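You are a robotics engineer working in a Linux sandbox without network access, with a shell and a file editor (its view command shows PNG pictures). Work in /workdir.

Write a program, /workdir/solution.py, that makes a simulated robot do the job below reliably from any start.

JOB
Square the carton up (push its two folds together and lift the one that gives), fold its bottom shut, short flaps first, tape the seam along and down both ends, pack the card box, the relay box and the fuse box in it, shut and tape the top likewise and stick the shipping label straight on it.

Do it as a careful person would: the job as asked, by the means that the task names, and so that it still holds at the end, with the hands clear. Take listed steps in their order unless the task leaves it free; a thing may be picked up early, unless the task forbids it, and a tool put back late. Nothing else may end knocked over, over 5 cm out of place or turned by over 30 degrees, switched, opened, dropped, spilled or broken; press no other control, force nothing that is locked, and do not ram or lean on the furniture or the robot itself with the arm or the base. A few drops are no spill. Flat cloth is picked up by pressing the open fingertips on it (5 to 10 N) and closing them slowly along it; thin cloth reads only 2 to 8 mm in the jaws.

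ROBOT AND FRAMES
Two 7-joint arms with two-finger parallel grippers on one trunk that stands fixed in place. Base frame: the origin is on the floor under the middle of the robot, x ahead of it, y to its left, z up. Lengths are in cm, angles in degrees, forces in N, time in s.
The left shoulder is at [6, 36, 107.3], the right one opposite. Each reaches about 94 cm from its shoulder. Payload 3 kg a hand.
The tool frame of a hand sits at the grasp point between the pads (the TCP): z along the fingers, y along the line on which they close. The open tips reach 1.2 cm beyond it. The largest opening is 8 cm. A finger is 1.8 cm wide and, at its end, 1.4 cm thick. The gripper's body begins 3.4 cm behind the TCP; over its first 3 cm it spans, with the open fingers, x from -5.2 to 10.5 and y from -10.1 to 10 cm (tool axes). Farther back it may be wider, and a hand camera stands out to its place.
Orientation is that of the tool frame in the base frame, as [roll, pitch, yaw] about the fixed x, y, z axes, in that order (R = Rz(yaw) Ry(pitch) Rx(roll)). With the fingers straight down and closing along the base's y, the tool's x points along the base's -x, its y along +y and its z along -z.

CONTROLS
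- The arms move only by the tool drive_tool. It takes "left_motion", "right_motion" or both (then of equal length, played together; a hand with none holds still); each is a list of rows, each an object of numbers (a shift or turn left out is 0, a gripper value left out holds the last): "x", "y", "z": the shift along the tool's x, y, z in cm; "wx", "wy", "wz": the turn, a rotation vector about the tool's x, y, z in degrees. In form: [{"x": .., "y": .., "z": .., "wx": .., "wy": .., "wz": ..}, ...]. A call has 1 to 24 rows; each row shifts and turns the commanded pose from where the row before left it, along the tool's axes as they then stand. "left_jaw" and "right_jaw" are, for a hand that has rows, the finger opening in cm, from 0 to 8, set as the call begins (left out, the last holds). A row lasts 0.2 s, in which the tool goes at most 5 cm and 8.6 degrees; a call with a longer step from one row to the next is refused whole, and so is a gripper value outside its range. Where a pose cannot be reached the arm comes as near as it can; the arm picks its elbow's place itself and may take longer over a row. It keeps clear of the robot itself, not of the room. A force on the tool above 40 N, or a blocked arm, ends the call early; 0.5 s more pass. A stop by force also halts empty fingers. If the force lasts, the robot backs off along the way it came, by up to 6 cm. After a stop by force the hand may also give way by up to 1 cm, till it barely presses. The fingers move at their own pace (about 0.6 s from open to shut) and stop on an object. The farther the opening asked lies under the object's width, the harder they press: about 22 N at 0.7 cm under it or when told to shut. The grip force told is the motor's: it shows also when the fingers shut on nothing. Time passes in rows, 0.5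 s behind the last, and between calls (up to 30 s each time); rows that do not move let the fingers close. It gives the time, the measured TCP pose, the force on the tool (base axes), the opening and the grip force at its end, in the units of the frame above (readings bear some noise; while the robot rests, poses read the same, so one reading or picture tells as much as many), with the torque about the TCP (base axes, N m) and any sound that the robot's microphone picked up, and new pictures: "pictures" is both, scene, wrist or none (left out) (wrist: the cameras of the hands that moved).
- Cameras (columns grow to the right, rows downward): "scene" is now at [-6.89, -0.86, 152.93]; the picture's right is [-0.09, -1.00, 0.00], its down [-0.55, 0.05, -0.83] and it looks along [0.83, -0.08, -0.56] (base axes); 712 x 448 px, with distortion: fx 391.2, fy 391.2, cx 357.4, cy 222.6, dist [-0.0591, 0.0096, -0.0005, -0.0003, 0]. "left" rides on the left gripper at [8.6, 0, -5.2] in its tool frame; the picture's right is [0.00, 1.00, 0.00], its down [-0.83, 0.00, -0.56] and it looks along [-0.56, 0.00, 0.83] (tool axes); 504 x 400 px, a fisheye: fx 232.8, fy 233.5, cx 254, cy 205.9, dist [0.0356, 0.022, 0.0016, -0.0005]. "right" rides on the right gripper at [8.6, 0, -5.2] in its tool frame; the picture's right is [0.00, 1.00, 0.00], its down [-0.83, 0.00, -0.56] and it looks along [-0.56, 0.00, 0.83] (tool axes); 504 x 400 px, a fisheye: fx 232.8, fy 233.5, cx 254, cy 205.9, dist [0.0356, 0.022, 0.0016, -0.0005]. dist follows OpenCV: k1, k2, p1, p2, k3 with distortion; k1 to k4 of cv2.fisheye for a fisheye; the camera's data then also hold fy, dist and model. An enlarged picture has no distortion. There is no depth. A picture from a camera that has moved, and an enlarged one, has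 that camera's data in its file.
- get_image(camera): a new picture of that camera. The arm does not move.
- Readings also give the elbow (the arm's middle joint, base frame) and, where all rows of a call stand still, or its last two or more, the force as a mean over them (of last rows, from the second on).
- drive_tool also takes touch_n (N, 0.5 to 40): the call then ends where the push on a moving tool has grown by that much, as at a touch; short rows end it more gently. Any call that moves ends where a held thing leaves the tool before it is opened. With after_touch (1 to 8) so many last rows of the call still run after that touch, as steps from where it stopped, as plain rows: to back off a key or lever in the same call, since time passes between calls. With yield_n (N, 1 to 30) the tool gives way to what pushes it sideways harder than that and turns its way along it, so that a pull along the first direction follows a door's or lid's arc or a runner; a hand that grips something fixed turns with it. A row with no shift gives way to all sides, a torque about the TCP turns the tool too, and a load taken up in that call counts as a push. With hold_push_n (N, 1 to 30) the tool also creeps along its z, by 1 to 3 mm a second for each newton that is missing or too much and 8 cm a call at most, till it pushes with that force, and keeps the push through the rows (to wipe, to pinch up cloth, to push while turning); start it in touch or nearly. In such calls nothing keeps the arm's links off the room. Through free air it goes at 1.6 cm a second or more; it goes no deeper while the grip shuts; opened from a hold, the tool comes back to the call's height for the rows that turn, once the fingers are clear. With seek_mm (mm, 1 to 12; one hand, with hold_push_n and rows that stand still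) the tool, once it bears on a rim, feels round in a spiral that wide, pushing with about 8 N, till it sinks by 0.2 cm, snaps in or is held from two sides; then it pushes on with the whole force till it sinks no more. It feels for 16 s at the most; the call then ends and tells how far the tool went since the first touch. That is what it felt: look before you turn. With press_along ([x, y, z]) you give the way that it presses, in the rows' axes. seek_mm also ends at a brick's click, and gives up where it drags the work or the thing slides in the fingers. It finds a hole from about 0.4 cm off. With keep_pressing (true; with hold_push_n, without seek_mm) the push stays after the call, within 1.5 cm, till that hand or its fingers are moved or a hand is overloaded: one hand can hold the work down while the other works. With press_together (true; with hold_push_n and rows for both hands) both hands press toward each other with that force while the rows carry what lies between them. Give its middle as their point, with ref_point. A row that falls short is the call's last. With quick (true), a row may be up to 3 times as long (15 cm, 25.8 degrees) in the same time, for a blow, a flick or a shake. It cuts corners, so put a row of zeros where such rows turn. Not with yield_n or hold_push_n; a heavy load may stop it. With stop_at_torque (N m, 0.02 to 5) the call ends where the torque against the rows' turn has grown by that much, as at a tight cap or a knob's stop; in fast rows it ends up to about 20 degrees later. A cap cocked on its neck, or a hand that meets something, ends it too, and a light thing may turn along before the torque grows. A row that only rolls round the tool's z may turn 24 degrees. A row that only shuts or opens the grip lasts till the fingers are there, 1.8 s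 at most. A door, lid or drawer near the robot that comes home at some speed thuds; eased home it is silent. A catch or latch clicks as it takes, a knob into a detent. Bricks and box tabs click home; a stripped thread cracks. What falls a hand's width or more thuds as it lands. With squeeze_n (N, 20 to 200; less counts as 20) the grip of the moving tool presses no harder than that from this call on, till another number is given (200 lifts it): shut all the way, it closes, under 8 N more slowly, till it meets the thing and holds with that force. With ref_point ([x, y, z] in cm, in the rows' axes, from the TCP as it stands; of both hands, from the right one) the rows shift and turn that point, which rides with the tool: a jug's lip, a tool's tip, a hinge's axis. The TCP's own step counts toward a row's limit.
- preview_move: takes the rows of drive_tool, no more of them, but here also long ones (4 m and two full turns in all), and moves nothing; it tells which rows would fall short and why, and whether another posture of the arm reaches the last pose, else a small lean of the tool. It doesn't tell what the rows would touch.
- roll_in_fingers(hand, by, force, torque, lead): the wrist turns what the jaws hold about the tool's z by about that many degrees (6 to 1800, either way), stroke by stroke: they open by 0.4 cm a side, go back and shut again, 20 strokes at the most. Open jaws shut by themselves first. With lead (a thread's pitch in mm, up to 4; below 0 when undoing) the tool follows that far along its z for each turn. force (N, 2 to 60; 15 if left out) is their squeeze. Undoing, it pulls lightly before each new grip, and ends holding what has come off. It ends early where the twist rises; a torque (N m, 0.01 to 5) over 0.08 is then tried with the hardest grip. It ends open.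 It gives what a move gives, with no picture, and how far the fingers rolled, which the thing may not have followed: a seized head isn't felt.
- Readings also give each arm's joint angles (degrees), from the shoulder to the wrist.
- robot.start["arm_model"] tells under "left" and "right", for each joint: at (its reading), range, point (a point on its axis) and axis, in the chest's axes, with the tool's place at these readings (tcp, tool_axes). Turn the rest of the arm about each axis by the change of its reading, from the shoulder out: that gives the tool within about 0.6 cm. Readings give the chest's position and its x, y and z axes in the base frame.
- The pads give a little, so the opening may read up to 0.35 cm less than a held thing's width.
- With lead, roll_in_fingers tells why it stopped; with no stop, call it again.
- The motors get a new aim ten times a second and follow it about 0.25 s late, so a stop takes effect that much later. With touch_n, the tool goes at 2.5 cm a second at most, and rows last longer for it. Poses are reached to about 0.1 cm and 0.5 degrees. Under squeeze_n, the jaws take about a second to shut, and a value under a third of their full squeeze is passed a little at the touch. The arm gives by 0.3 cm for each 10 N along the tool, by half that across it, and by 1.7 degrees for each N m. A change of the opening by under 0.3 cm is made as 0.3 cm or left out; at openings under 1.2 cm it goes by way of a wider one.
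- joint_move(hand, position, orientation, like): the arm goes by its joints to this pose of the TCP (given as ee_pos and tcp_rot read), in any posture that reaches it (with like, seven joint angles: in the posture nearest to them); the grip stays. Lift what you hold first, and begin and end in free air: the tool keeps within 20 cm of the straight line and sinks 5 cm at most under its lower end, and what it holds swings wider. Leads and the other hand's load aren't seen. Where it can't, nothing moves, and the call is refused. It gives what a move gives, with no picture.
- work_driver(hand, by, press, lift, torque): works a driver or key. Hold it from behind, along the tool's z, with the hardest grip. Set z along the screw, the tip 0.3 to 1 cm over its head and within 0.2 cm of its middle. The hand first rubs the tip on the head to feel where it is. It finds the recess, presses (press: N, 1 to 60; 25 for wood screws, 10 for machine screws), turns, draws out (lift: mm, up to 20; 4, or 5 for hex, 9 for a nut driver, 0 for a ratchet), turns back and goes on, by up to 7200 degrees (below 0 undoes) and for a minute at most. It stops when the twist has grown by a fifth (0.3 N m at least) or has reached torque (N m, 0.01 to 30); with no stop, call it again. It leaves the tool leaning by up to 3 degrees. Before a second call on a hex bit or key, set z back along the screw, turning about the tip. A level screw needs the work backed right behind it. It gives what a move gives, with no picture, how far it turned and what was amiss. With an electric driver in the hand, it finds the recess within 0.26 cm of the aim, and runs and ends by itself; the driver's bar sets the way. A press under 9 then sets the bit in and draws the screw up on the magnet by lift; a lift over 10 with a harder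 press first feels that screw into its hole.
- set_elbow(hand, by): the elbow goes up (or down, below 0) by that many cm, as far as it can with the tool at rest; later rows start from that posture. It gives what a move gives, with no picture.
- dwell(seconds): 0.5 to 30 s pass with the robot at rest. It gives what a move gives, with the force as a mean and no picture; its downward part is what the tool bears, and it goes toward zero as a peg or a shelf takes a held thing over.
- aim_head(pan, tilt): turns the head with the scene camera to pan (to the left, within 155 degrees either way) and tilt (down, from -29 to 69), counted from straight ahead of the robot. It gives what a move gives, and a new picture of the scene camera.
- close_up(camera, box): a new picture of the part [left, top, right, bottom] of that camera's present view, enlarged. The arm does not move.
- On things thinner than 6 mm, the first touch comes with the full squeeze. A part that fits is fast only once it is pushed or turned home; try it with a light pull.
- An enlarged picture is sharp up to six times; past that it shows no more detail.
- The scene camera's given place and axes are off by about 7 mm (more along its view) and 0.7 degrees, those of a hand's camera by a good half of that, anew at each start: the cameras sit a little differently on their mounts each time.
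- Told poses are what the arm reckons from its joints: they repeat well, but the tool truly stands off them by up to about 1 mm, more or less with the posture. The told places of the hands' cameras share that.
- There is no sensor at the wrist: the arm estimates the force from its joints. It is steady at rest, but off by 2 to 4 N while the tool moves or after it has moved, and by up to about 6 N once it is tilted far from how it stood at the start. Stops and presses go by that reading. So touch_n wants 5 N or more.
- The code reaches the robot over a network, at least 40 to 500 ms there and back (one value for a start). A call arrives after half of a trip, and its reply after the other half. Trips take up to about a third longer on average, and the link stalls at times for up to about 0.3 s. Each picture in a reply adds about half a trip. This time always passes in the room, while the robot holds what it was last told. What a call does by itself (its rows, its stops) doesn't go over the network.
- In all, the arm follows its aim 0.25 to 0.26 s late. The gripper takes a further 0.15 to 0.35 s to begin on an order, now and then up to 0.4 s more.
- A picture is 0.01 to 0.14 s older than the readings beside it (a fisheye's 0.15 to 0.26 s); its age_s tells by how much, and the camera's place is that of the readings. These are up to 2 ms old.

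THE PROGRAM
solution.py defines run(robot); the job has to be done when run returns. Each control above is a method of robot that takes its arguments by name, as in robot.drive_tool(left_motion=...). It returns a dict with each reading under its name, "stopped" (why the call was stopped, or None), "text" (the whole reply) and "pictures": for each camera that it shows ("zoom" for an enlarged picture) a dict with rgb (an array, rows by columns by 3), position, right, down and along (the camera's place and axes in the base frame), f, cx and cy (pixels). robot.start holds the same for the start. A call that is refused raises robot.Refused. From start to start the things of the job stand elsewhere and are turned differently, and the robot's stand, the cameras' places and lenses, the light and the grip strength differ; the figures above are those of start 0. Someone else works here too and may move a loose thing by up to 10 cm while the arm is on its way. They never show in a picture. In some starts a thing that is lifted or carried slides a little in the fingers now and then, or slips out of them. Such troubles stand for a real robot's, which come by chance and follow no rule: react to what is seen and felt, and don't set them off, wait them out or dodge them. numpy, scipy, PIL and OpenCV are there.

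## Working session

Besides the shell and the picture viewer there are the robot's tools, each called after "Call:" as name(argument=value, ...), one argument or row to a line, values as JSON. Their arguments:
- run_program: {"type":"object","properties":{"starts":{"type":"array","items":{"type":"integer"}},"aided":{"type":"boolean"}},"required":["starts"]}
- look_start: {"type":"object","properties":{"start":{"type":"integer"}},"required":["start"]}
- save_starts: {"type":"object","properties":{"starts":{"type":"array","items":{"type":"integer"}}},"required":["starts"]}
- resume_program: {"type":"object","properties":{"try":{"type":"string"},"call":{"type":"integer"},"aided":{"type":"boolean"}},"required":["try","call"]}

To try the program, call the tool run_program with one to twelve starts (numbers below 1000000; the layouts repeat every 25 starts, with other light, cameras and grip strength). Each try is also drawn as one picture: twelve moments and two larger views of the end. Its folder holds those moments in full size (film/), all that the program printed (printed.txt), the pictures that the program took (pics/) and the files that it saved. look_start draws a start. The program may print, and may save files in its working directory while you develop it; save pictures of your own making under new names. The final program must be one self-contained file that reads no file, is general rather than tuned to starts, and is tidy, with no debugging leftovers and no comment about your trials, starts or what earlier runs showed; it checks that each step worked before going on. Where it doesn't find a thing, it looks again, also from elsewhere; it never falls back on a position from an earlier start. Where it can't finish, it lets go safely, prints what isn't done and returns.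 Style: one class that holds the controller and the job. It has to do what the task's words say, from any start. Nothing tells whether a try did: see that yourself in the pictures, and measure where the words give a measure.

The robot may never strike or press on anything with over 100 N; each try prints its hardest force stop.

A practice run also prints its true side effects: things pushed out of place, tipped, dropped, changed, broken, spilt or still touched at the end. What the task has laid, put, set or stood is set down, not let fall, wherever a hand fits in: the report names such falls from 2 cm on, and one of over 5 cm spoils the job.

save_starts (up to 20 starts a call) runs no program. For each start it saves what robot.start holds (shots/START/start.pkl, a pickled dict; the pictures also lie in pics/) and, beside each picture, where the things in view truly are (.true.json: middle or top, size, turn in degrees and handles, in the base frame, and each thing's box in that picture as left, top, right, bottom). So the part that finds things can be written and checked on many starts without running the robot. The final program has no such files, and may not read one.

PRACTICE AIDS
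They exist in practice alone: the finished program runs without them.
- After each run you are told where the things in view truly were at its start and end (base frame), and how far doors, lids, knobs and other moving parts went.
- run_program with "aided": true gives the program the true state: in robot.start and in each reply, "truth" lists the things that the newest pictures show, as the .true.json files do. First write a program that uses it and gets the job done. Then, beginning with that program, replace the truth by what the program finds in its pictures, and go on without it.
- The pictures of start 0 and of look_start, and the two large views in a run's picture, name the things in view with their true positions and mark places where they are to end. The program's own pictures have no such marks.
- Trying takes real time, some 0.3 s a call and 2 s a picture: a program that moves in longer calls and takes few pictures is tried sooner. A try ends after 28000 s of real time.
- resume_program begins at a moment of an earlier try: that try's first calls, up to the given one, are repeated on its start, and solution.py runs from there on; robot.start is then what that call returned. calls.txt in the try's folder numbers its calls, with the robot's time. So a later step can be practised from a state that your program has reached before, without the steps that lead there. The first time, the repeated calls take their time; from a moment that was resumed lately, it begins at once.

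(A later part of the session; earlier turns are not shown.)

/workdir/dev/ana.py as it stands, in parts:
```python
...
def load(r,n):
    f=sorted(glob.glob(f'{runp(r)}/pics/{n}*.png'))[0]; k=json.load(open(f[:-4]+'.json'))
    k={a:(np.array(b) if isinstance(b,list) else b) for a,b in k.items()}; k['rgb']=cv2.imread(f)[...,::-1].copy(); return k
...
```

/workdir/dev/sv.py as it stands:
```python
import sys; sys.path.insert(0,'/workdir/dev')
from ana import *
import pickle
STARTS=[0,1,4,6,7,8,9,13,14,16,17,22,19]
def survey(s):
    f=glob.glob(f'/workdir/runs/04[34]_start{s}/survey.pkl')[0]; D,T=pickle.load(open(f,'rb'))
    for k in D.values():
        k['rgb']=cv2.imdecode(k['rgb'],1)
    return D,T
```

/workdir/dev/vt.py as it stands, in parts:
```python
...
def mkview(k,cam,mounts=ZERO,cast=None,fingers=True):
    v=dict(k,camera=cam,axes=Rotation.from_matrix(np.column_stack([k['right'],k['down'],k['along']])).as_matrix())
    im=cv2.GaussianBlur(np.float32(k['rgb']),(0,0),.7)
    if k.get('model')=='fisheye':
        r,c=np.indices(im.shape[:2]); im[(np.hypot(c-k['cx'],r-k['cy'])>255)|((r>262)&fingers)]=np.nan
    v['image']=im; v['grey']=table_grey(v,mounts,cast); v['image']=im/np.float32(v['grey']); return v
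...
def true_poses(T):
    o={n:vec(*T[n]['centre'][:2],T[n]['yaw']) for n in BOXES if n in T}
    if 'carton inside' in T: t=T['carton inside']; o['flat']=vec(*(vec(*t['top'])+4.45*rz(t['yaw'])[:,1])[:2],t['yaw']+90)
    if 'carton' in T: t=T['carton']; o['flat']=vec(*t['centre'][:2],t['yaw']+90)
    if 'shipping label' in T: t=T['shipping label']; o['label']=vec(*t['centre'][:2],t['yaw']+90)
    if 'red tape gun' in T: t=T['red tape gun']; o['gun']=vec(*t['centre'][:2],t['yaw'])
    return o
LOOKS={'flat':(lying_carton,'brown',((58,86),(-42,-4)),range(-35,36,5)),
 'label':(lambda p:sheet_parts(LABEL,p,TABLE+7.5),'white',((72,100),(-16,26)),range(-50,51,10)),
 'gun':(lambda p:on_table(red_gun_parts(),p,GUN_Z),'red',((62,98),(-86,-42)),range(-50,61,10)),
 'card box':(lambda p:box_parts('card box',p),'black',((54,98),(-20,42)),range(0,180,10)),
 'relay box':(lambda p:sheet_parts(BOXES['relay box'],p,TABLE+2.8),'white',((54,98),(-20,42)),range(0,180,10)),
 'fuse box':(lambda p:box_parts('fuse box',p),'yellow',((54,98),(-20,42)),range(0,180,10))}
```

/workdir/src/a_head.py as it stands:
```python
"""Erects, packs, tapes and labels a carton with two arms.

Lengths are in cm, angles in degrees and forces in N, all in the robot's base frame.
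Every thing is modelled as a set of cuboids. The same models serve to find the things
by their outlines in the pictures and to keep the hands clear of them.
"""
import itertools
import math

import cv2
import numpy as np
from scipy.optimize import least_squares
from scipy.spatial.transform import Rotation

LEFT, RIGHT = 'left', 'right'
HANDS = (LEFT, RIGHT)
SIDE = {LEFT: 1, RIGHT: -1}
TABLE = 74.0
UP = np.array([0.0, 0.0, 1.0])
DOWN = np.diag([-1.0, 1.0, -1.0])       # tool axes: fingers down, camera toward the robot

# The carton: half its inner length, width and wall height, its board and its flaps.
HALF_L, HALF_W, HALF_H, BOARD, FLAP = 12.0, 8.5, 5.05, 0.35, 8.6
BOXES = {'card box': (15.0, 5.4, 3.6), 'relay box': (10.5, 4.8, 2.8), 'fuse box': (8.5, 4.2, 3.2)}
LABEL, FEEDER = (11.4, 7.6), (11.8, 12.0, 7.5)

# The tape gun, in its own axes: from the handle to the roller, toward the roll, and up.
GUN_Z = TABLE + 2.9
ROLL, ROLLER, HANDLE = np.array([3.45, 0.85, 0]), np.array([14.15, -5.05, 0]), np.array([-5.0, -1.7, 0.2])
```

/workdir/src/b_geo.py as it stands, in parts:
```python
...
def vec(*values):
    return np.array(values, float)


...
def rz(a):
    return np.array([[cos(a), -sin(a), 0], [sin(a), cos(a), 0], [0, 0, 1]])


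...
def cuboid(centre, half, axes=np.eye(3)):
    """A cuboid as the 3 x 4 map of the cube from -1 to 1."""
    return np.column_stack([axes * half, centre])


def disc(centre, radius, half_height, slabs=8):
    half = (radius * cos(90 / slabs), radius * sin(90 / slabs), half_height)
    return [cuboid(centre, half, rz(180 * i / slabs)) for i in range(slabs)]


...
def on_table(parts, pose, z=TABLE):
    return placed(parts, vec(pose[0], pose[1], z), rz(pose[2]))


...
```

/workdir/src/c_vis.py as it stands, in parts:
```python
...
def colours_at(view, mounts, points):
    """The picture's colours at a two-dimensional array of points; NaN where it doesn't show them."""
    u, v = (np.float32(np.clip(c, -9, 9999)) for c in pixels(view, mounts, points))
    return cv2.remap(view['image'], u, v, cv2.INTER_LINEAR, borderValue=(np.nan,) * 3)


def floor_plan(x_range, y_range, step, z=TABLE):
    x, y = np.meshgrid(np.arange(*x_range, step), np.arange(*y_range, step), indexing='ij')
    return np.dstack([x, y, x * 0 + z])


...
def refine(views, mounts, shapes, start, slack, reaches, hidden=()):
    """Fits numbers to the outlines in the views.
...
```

View /workdir/pics/s.png

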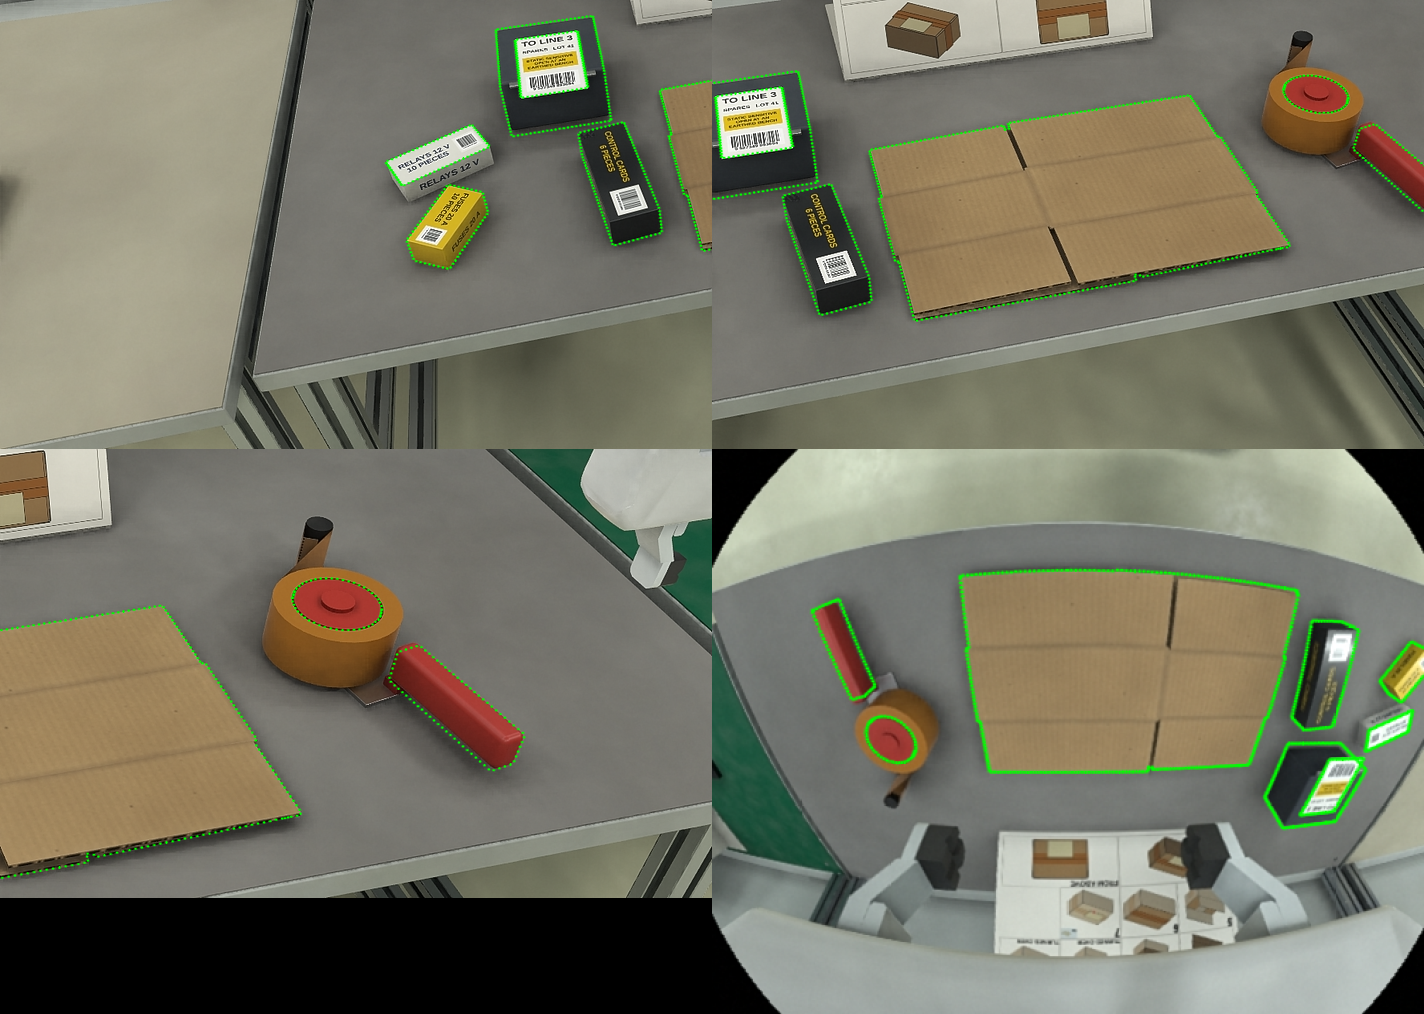

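```bash
cd /workdir
cat > dev/t3.py <<'E'
from vt import *
cal=pickle.load(open('/workdir/dev/cal.pkl','rb')); G=[]; 
for s in sv.STARTS:
    D,T=sv.survey(s); tp=true_poses(T); m,p,P=cal[s]
    head=mkview(D['head'],'scene',m); Z={n:mkview(D[n],'scene',m,cast=head['grey']) for n in ('zl','zc','zr')}
    H={n:mkview(D[n],n[:-1],m) for n in D if n[:-1] in HANDS}
    o='%2d'%s
    # card profile
    c=tp['card box']; pts=vec(c[0],c[1],74)+np.array([[rz(c[2])@vec(a,0,3.6) for a in (-7.2,7.2)]+[rz(c[2])@vec(0,b,z) for b,z in ((-2.4,3.6),(2.4,3.6))]+[vec(-9,0,0)]])
    cc=colours_at(Z['zl'],m,pts)[0]; o+=' card %s'%cc[:,2]
    # table edges: brightness step
    for y0,v in ((10,Z['zl']),(-30,Z['zc'])):
        pl=floor_plan((49,62),(y0-8,y0+8),.1); a=np.nanmedian(colours_at(v,m,pl)[...,1],1); d=a[:-4]-a[4:]; o+=' front %.1f(%.2f)'%(49.2+.1*np.nanargmax(d),np.nanmax(d))
    pl=floor_plan((60,90),(22,52),.1); a=np.nanmedian(colours_at(head,m,pl)[...,1],0); o+=' left %.1f'%(22+.1*np.nanargmin(a))
    print(o)
    if 'gun' in tp:
        g=tp['gun']
        def shp(x): return [(on_table([cuboid(x[:3],x[3:6])]+disc(x[6:9],x[9],.05),g,GUN_Z),'red'),(on_table(disc((x[6],x[7],x[10]),x[11],x[12]),g,GUN_Z),'orange')]
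        x,sh=refine([Z['zr'],H['right0'],H['right2']],m,shp,[-9.2,-1.7,0,6.15,1.1,1.5,3.45,.85,2.5,3.7,0,5.4,2.5],[1]*13,(.8,.4,.3)); G.append(x)
print(np.median(G,0),np.std(G,0))
E
cd dev; python3 t3.py 2>&1 | grep -v Warn
```

```text
 0 card [0.5  0.4  0.45 0.55 1.01] front 54.8(0.36) front 54.7(0.40) left 38.0
 1 card [0.45 0.52 0.42 0.37 0.82] front 54.7(0.42) front 54.8(0.48) left 33.3
 4 card [0.51 0.43 0.45 0.48 0.8 ] front 54.8(0.50) front 54.8(0.50) left 38.1
 6 card [0.5  0.53 0.4  0.39 0.82] front 54.8(0.36) front 53.0(0.34) left 38.5
 7 card [0.53 0.52 0.51 0.52 0.84] front 54.7(0.43) front 54.7(0.43) left 43.4
 8 card [0.48 0.59 0.47 0.45 0.84] front 54.7(0.36) front 54.7(0.38) left 28.6
 9 card [0.42 0.37 0.33 0.42 0.98] front 54.8(0.41) front 54.8(0.44) left 28.6
13 card [0.54 0.47 0.54 0.48 0.83] front 54.8(0.43) front 54.8(0.46) left 33.3
14 card [0.38 0.54 0.52 0.52 0.83] front 54.9(0.45) front 54.8(0.50) left 38.2
16 card [0.5  0.41 0.49 0.42 0.99] front 59.9(0.54) front 57.3(0.15) left 33.7
17 card [0.51 0.38 0.46 0.37 0.77] front 54.7(0.48) front 54.7(0.50) left 33.4
22 card [0.41 0.48 0.42 0.47 1.  ] front 55.0(0.38) front 54.8(0.39) left 38.3
19 card [0.5  0.53 0.46 0.46 0.79] front 54.9(0.41) front 54.9(0.43) left 28.6
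[-8.73 -1.69 -0.11  6.38  0.94  1.52  3.68  1.05  2.39  3.7  -0.01  5.39  2.5 ] [0.14 0.13 0.06 0.02 0.04 0.03 0.13 0.11 0.04 0.01 0.04 0.02 0.04]
```

```bash
cd /workdir
cut -c1-150 runs/008_start10/printed.txt | head -24; echo; cut -c1-150 runs/011_start10/printed.txt; echo; cut -c1-170 runs/019_start10/printed.txt;  cut -c1-170 runs/023_start10/printed.txt
```

```text
n 8
CONFIG 8 8
[71.95 -0.48 75.33] [ 72.02 -43.76  76.16] [ 2.1  2.4 -0.4] [ 1.   0.3 -0.3] left_wall=2.0 back_wall=178.0
[71.94 -0.48 75.33] [ 72.05 -43.57  76.15] [1.9 2.2 0. ] [ 0.3 -1.3 -0.2] left_wall=2.0 right_wall=2.0 back_wall=178.0
[71.96 -0.37 75.33] [ 71.96 -43.43  76.18] [1.  3.6 0. ] [ 0.6 -4.3 -0.8] left_wall=2.0 right_wall=2.0 back_wall=178.0
[72.03 -0.27 75.32] [ 71.97 -43.32  76.19] [0.7 6.  0.5] [ 0.9 -6.3 -0.6] left_wall=2.0 right_wall=2.0 back_wall=178.0
[72.11 -0.14 75.33] [ 72.01 -43.19  76.15] [2.  7.2 0.2] [ 1.  -8.9 -1. ] left_wall=2.0 right_wall=2.0 back_wall=178.0
[72.14  0.   75.36] [ 71.96 -43.04  76.22] [ 1.3 10.3  0.6] [  1.2 -11.5  -1.1] left_wall=2.0 right_wall=2.0 back_wall=178.0
[72.17  0.07 75.35] [ 72.   -42.93  76.21] [ 1.5 12.8  0.9] [  0.9 -13.4  -1.5] left_wall=2.0 right_wall=2.0 back_wall=178.0
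[72.19  0.2  75.34] [ 71.98 -42.83  76.21] [ 1.1 14.3  0.2] [  0.9 -15.2  -1.3] left_wall=2.0 right_wall=2.0 back_wall=178.0
[72.23  0.32 75.33] [ 72.01 -42.69  76.22] [ 0.8 16.7  1.3] [  0.9 -17.1  -1.2] left_wall=2.1 right_wall=2.1 back_wall=177.9
[72.26  0.43 75.36] [ 71.96 -42.53  76.24] [-0.1 19.5  2.3] [  1.  -17.3  -1.1] left_wall=2.9 right_wall=2.9 back_wall=177.1
[72.28  0.5  75.33] [ 71.99 -42.47  76.27] [ 0.  20.8  1.9] [  0.7 -20.9  -0.9] left_wall=3.1 right_wall=3.1 back_wall=176.9
[72.32  0.58 75.33] [ 71.94 -42.35  76.31] [-1.1 22.7  2.1] [  0.8 -22.8  -0.8] left_wall=3.2 right_wall=3.2 back_wall=176.8
[72.32  0.67 75.36] [ 71.99 -42.25  76.35] [-1.9 23.7  1.6] [  0.3 -25.1  -0.8] left_wall=3.3 right_wall=3.3 back_wall=176.7
[72.34  0.74 75.34] [ 71.97 -42.18  76.37] [-1.9 24.9  1.9] [ -0.2 -28.2  -0.8] left_wall=3.4 right_wall=3.4 back_wall=176.6
0.2 [72.34  0.78 75.34] [ 72.01 -42.15  76.53] [-3.4 25.8  1.8] [  0.2 -27.9  -0.8] left_wall=3.9 right_wall=3.9 back_wall=176.1
0.3 [72.34  0.82 75.33] [ 71.99 -42.06  76.83] [-2.1 25.9  1.9] [ -0.9 -28.2  -0.8] left_wall=5.0 right_wall=5.0 back_wall=175.0
0.5 [72.34  0.83 75.33] [ 72.02 -42.    77.37] [-2.6 26.2  2. ] [ -0.5 -27.9  -0.1] left_wall=6.7 right_wall=6.7 back_wall=173.3
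1 [72.34  0.83 75.33] [ 72.04 -41.83  78.5 ] [-4.5 27.1  2.5] [ -0.3 -24.4   1.5] left_wall=10.7 right_wall=10.7 back_wall=169.3
1 [72.34  0.83 75.33] [ 72.07 -41.62  79.58] [-3.2 26.7  2.5] [  0.  -22.1   2.7] left_wall=14.3 right_wall=14.3 back_wall=165.7
CONFIG 0 0
[71.97 -0.65 75.25] [ 71.98 -43.63  75.31] [0.8 2.  0.3] [-0.2  0.2  0.1] left_wall=2.0 right_wall=2.0 back_wall=178.0
[71.99 -0.63 75.28] [ 71.92 -43.43  75.32] [ 0.8  2.5 -0.3] [ 0.2 -2.  -0.5] left_wall=2.0 right_wall=2.0 back_wall=178.0

left_wall=3.4 back_wall=176.6 [ 71.94 -42.1   76.38]
22 [72.06 -0.05 75.34] [ 72.04 -42.26  81.28] [ 0.9 10.6 -2. ] [ 0.3 -8.3 -0.9] left_wall=16.4 right_wall=16.4 back_wall=163.6
30 [72.05 -0.13 75.34] [ 71.99 -41.27  83.3 ] [ 1.   9.5 -1.7] [ 0.4 -7.5 -0.1] left_wall=27.9 right_wall=27.9 back_wall=152.1
45 [72.06 -0.05 75.34] [ 72.05 -38.76  86.82] [ 1.8 10.3 -2.1] [ -1.1 -10.4   4.5] left_wall=42.6 right_wall=42.6 back_wall=137.4
60 [72.06  0.06 75.44] [ 72.07 -35.41  89.59] [ 1.8 10.8 -2. ] [ -1.2 -10.1  11.4] left_wall=58.0 right_wall=58.0 back_wall=122.0
75 [72.08  0.2  75.49] [ 72.07 -31.23  91.56] [0.7 8.7 1.4] [-3.2 -7.  13.8] left_wall=74.7 right_wall=74.7 back_wall=105.3
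90 [72.31  0.68 75.52] [ 72.09 -26.9   92.38] [ 0.3 17.7  1.7] [-0.5 -9.1 14.6] left_wall=91.4 right_wall=91.4 back_wall=88.6
105 [72.06 -0.06 75.5 ] [ 71.97 -22.26  91.05] [1.6 6.5 2.7] [ 1.3 -5.4  0.5] left_wall=127.3 right_wall=127.3 back_wall=52.7
120 [72.38  0.64 75.61] [ 72.17 -19.68  89.63] [ 1.6 19.9 -3.1] [  0.  -33.8  -0.1] right_wall=135.0 left_wall=135.0 back_wall=45.0
105 [72.03 -0.06 75.51] [ 71.95 -22.04  91.17] [2.  5.9 2. ] [ 0.9  1.  -0.4] left_wall=121.2 right_wall=121.2 back_wall=58.8
90 [71.99 -0.1  75.51] [ 72.07 -26.28  92.56] [2.5 6.1 2.7] [ 1.1  4.2 18. ] left_wall=100.5 right_wall=100.5 back_wall=79.5
75 [71.92 -0.11 75.51] [ 72.18 -31.03  92.76] [3.1 5.  2.4] [-2.6 -2.3 35.5] left_wall=84.4 right_wall=84.4 back_wall=95.6
STOP stopped in row 2 (right hand): the force on the tool passed its limit at 52 N (the readings are from after the stop); the commanded pose is now t
   > stops so far: 1, the hardest at 52 N
   > stopped in row 2 (right hand): the force on the tool passed its limit at 52 N (the readings are from after the stop); the commanded pose is now t
60 [71.97 -0.13 75.51] [ 72.32 -31.67  92.72] [2.3 2.7 1.3] [-0.3 -0.7  4. ] left_wall=79.7 right_wall=79.7 back_wall=100.3
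dwell [71.98 -0.13 75.52] [ 72.31 -31.62  92.73] [2.3 1.6 2.1] [0.  0.2 3.5] left_wall=79.8 right_wall=79.8 back_wall=100.2

STOP stopped in row 3 (right hand): the force on the tool passed its limit at 51 N (the readings are from after the stop); the commanded pose is now the measured one
   > hardest press of base, trunk or arm so far: 31 N
   > stops so far: 1, the hardest at 51 N
   > stopped in row 3 (right hand): the force on the tool passed its limit at 51 N (the readings are from after the stop); the commanded pose is now the measured one
   > hardest press of base, trunk or arm so far: 31 N
   > stops so far: 1, the hardest at 51 N
   > stopped in row 3 (right hand): the force on the tool passed its limit at 51 N (the readings are from after the stop); the commanded pose is now the measured one
bw=103 bb=2 fb=1 lb=-1 rb=0 lw=77 rw=77 bt=0 ft=1 lt=0 rt=0 [([74.9, -17.3, 74.2], -83.0, 0)]
13 [4.  8.5 6.1] [ 2.5 -3.4  1. ] bw=101 bb=2 fb=1 lb=-1 rb=0 lw=79 rw=79 bt=0 ft=1 lt=0 rt=0 [([74.9, -17.4, 74.2], -83.0, 0)]
12.3 [2.3 9.9 7. ] [ 2.  -4.   1.5] bw=95 bb=2 fb=1 lb=-1 rb=0 lw=85 rw=85 bt=0 ft=1 lt=0 rt=0 [([75.1, -18.6, 74.2], -83.0, 0)]
12 [ 3.  11.5  7.4] [ 2.2 -5.2  2.8] bw=92 bb=2 fb=1 lb=-1 rb=0 lw=89 rw=89 bt=0 ft=1 lt=0 rt=0 [([75.2, -19.3, 74.2], -83.0, 0)]
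11.7 [-0.2 15.3  8.3] [ 2.5 -9.2  3.6] bw=91 bb=2 fb=1 lb=-1 rb=0 lw=89 rw=89 bt=0 ft=1 lt=0 rt=0 [([75.2, -19.3, 74.2], -83.0, 0)]
bw=91 bb=2 fb=1 lb=-1 rb=0 lw=89 rw=89 bt=0 lt=0 rt=0 [([75.2, -19.6, 76.8], -83.0, 0)]
bw=91 bb=2 fb=1 lb=-1 rb=0 lw=89 rw=89 bt=0 ft=1 lt=0 rt=0 [([64.0, -14.1, 84.7], -90.0, 0)]
bw=88 bb=2 fb=1 lb=-1 rb=0 lw=92 rw=92 bt=0 ft=1 lt=0 rt=0 [([50.7, -14.2, 94.2], -91.0, 90)]
[62.19 -0.6  95.93] [ 61.86 -27.74  96.23]
bw=88 bb=0 fb=1 lb=97 rb=92 lw=92 rw=92 bt=-0 lt=0 rt=0 [([65.3, -5.3, 87.6], -180.0, 90)]
bw=92 bb=0 fb=1 lb=97 rb=92 lw=88 rw=88 bt=0 lt=0 rt=0 [([66.4, -5.3, 87.6], 180.0, 90)]
{'left': array([66.4, -5.3, 92.7]), 'right': array([ 65.8, -22.7,  92.7])}
-40 [1.3 0.  1.4] [1.  0.5 0.2] bw=92 bb=0 fb=1 lb=97 rb=92 lw=88 rw=88 bt=0 ft=1 lt=0 [([66.4, -5.3, 87.6], 180.0, 90)]
25 [0.8 8.3 2.6] [ 1.3 -7.3  2.1] bw=92 bb=19 fb=20 lb=97 rb=92 lw=88 rw=88 bt=0 ft=1 lt=0 [([66.5, -5.3, 87.6], 180.0, 90)]
54 [4.5 6.2 5.8] [-0.6 -4.4  4.4] bw=92 bb=51 fb=50 lb=97 rb=92 lw=88 rw=88 bt=0 ft=1 lt=0 [([66.5, -5.4, 87.6], 180.0, 90)]
90 [3.  3.9 5.9] [ 2.  -2.9  5.3] bw=92 bb=88 fb=87 lb=97 rb=92 lw=88 rw=88 bt=2 ft=0 lt=0 [([66.5, -5.5, 87.6], 180.0, 90)]
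95 [ 2.2  3.8 11.3] [-0.2 -2.1  9.9] bw=92 bb=90 fb=90 lb=97 rb=92 lw=88 rw=88 bt=2 ft=0 lt=0 [([66.5, -5.5, 87.6], 180.0, 90)]
20 [ 1.9  0.2 -0.5] [ 1.9  2.2 -1. ] bw=92 bb=47 fb=47 lb=97 rb=92 lw=88 rw=88 bt=2 ft=1 rt=0 [([66.5, -5.5, 87.6], 180.0, 90)]
```

```bash
cd /workdir; for r in 020 032 034 040; do echo "== $r"; cut -c1-165 runs/${r}_start10/printed.txt | grep -v '^   >' | head -24; done
```

```text
== 020
[3.7 9.5 2.8] [  1.7 -10.7   0.8] bw=88 bb=2 fb=1 lb=-1 rb=0 lw=92 rw=92 bt=0 lt=0 rt=0 [([57.3, -14.2, 87.7], -91.0, 90)]
bw=89 bb=2 fb=1 lb=-1 rb=0 lw=91 rw=91 bt=0 lt=0 rt=0 [([57.2, -14.2, 87.6], -91.0, 90)]
carton right bottom flap [65.6, -26.3, 92.3] [-1.0, 0.0, 0.0]
carton left bottom flap [66.1, -1.9, 92.3] [1.0, 0.0, 0.0]
carton back bottom flap [74.5, -14.1, 92.7] [-0.02, -1.0, 0.0]
carton front bottom flap [57.2, -14.2, 92.7] [0.02, 1.0, 0.0]
(-3, 6.5) [1.4 0.6 1. ] [0.5 1.4 0.9] bw=89 bb=2 fb=1 lb=-1 rb=0 lw=91 rw=91 bt=0 lt=0 rt=0 [([57.2, -14.2, 87.6], -91.0, 90)]
(2, 6) [1.5 6.  0.4] [ 0.4 -5.2  0.4] bw=89 bb=2 fb=1 lb=17 rb=16 lw=91 rw=91 bt=0 lt=0 rt=0 [([57.2, -14.2, 87.7], -91.0, 90)]
(3, 3.5) [1.1 1.9 7.1] [ 1.3 -1.1  5.8] bw=89 bb=2 fb=1 lb=38 rb=37 lw=91 bt=0 ft=1 lt=0 rt=0 [([57.2, -14.2, 87.6], -91.0, 90)]
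(3, 0.4) [ 1.6 -4.   7.1] [1.5 4.3 9.1] bw=89 bb=2 fb=1 lb=75 rb=71 lw=91 bt=1 ft=1 lt=0 rt=0 [([57.2, -14.2, 87.6], -91.0, 90)]
(-2, 10) [ 1.1 -0.5 -1.3] [ 0.4  0.5 -0.4] bw=89 bb=2 fb=1 lb=37 rb=35 lw=91 bt=0 ft=1 lt=0 rt=0 [([57.2, -14.3, 87.6], -91.0, 90)]
(3, -1.5) [ 1.3 -1.2 10.5] [1.1 3.1 9.8] bw=89 bb=2 fb=1 lb=119 rb=111 lw=91 bt=1 ft=1 lt=0 rt=0 [([57.3, -14.3, 87.6], -91.0, 90)]
(3, 7.5) [ 0.5  0.  -3.6] [ 0.8  0.4 -1.7] bw=89 bb=2 fb=1 lb=61 rb=57 lw=91 bt=0 ft=1 lt=0 rt=0 [([57.2, -14.2, 87.6], -91.0, 90)]
(3, -3.2) [ 2.1 -3.7  5. ] [1.5 1.9 5.5] bw=89 bb=2 fb=1 lb=152 lw=91 bt=1 ft=1 lt=0 rt=0 [([57.3, -14.2, 87.6], -91.0, 90)]
(3, 7.5) [ 0.8  0.1 -3. ] [ 0.8  0.8 -1.6] bw=90 bb=1 fb=1 lb=80 rb=76 lw=90 bt=1 ft=1 lt=0 rt=0 [([57.2, -14.0, 87.6], -91.0, 90)]
bw=90 bb=1 fb=1 lb=80 rb=76 lw=90 bt=1 ft=1 lt=0 rt=0 [([57.2, -14.0, 87.6], -91.0, 90)]
== 032
jm left [ 64.03   7.96 108.01] [-39.5, 23.0, 64.9, 109.5, 16.1, 47.9, -78.5]
[ 3.3 -0.4  9.3]
(69, 93.6, 5) [1.8 0.3 4.3] [ 2.9 -1.1  9.3] [-0.06, 0.55, 0.38] 2.2 |
(62, 93.6, 10) [3.7 0.8 4.4] [ 3.2 -1.5  8.9] [0.24, 0.18, 0.37] 2.2 rip, rip|
(54.5, 93.6, 15) [3.3 1.6 4.4] [ 2.9 -1.3  8.4] [0.09, 0.01, 0.28] 2.2 rip, rip|
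(52.3, 91.6, 60) [ 2.7  1.3 -4.4] [ 2.5 -1.2  8.9] [0.2, 0.61, 0.15] 2.2 |
(53.3, 91.6, 60) [-5.   0.3 -4.1] [ 1.8 -1.   9.4] [0.05, 1.01, 0.09] 2.2 rip|
(53.3, 89, 60) [-1.8  2.3 -3.3] [ 2.3 -1.4  8.7] [-0.01, 0.93, 0.25] 2.22 rip|
(53.3, 86.5, 60) [-1.5 -0.2 -2.8] [ 1.6 -0.8  9.2] [-0.09, 0.84, 0.22] 2.24 |
n 12
(53.1, 86.5, 52) [ 1.8  0.9 -5.5] [ 0.8 -0.8  9. ] [0.0, 0.35, 0.16] 2.24 |
(53.1, 86.5, 46) [ 1.   1.1 -4.3] [ 1.  -0.9  9.2] [0.07, 0.62, 0.05] 2.24 |
(53.1, 86.5, 40) [-6.5  1.2  0.4] [ 1.9 -0.6  8.8] [-0.12, 0.67, -0.24] 2.24 snap|
(51, 86.5, 40) [ 2.   1.6 -4.9] [ 1.5 -0.2  9.1] [0.13, 0.17, 0.25] 2.24 |
(48, 88, 40) [ 2.1  1.3 -5.2] [ 2.6 -0.8  8.2] [0.19, 0.39, 0.29] 2.24 |
(46, 95, 40) [ 1.4  1.3 -5.6] [ 1.6 -0.5  9. ] [0.24, 0.36, -0.04] 2.24 |
(46, 100, 40) [ 1.3  1.  -4.9] [ 1.6 -0.5  9. ] [-0.05, 0.38, 0.05] 2.24 |
[([61.0, -35.9, 119.3], -98.0, 89, [[59.3, -35.8, 128.7]])] bw=92 bb=90 fb=90 lb=96 rb=92 lw=88 rw=88 ft=2 lt=0 [([66.5, -5.4, 87.6], -180.0, 90)]
== 034
[ 1.5  0.7 -3.8] [ 0.04 -0.09 -0.08] [-9.8, 61.9, 27.6, 46.4, 51.6, 76.8, 81.4]
80 [ 0.   1.3 -1.1] [-0.01, 0.19, 0.08] [ 0.9  1.3 10. ] 2.2 || [ 0.08 -0.04 -0.05]
79.5 [ 2.5  0.3 -0.1] [-0.08, -0.2, 0.23] [1.8 0.4 9. ] 2.2 || [ 0.06 -0.08 -0.03]
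79 [ 4.3  0.5 -1.8] [0.16, -0.53, 0.1] [1.  0.8 9.6] 2.2 |rip| [ 0.15 -0.17  0.02]
rip|rip, rip| [3.3 0.4 3.8]
rip|rip, rip|snap|
[([61.1, -36.0, 119.3], -112.0, 89, [[59.4, -35.8, 128.7]])] bw=92 bb=90 fb=90 lb=96 rb=92 lw=88 rw=88 ft=2 lt=0 [([66.5, -5.4, 87.6], -180.0, 90)]
== 040
jm left [ 52.02  -0.01 108.  ] [19.5, 6.2, 19.3, 109.8, -2.4, 64.3, -50.3]
(2.2, 12) [ 0.1  0.3 -0.5] [ 0.1 -0.3  0.1] [-0.03  0.06 -0.04]  lw=88 rw=88 bt=-46 ft=-46 lt=-1 rt=-1 [([67.1, -5.3, 79.2], 0.0, 90)]
(2.2, 6.3) [ 1.3  0.3 -0.1] [ 1.1  0.7 -0.1] [-0.01  0.   -0.01]  lw=88 rw=88 bt=-46 ft=-46 lt=-1 rt=-1 [([67.1, -5.3, 79.2], 0.0, 90)]
(2.2, 6.3) [-3.   1.2 -1.8] [ 5.4 -0.1 -2.1] [ 0.1  -0.02 -0.07]  lw=88 rw=88 bt=-46 ft=-46 lt=32 rt=22 [([66.2, -5.3, 79.3], 0.0, 90)]
(2, -2.5) [-0.6  0.7  5.7] [-2.3 -0.6 24.8] [-0.02  0.06  1.48] rb=90 lw=88 rw=88 ft=-46 lt=126 rt=134 [([66.2, -5.3, 79.2], 0.0, 90)]
(2, 9) [ 2.3 -0.1 -0.7] [ 1.5  0.4 -0.7] [-0.06  0.08 -0.04]  lw=88 rw=88 bt=-46 ft=-46 lt=65 rt=70 [([66.2, -5.3, 79.2], 0.0, 90)]
[1.5 0.7 6. ]  rb=90 rw=88 bt=-54 ft=-46 lt=96 rt=97 [([66.2, -5.3, 79.2], 0.0, 90)]
(-20, 7) [2.5 2.5 0.3] [2.2 1.1 5. ] [-0.08  0.16  0.13]  rb=90 rw=88 bt=-54 ft=-21 lt=96 rt=97 [([66.2, -5.3, 79.2], 0.0, 90)]
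(0, 6.7) [ 1.8  3.9 -0.7] [2.1 1.4 5.1] [-0.06  0.17  0.17] 2 rb=90 rw=88 bt=-54 ft=-1 lt=96 rt=97 [([66.2, -5.3, 79.2], 0.0, 90)]
(15, 6.3) [3.  4.6 0.5] [1.2 1.  5.9] [-0.1   0.18  0.18] 2 rb=90 rw=88 bt=-54 ft=14 lt=96 rt=97 [([66.2, -5.3, 79.2], 0.0, 90)]
(30, 6) [2.1 3.7 3.3] [1.5 1.5 5.6] [-0.03  0.19  0.2 ] 2 rb=90 rw=88 bt=-54 ft=28 lt=96 rt=97 [([66.2, -5.3, 79.2], 0.0, 90)]
(60, 5) [ 2.1 -1.1  8.6] [2.5 1.4 4.8] [-0.04  0.02  0.51] 2 rb=90 rw=88 bt=-54 ft=55 lt=96 rt=97 [([66.2, -5.3, 79.2], 0.0, 90)]
(75, 5) [ 2.7 -0.6 10.4] [2.3 1.3 4.7] [-0.04  0.06  0.46] 0 lw=88 rw=88 bt=-54 ft=69 lt=96 rt=97 [([66.2, -5.3, 79.2], 0.0, 90)]
[ 1.7 -1.1  6.3] 2 rb=90 lw=88 bt=-46 ft=70 lt=89 rt=88 [([66.2, -5.3, 79.2], 0.0, 90)]
[ 2.3 -0.3  7.8] 2 rb=90 lw=88 bt=-46 ft=84 lt=90 rt=89 [([66.2, -5.3, 79.2], 0.0, 90)]
(15, 6.3) [ 3.1 -1.2  7.5] [ 1.8 -0.6  0.6] [-0.04 -0.03  0.02] 92 lw=88 rw=88 bt=15 ft=85 lt=90 rt=89 [([66.2, -5.3, 79.2], 0.0, 90)]
(60, 5) [ 3.3 -0.9  7.2] [2.9 1.1 8.3] [0.03 0.21 0.34] 92 lw=88 rw=88 bt=57 ft=85 lt=90 rt=89 [([66.2, -5.3, 79.2], 0.0, 90)]
(90, 5) [ 3.5 -1.   7. ] [0.1 0.4 7.5] [0.01 0.07 0.28] 92 lw=88 rw=88 bt=85 ft=85 lt=90 rt=90 [([66.2, -5.3, 79.2], 0.0, 90)]
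92 lw=88 rw=88 bt=40 ft=47 lt=89 rt=89 [([66.2, -5.3, 79.2], 0.0, 90)]
```

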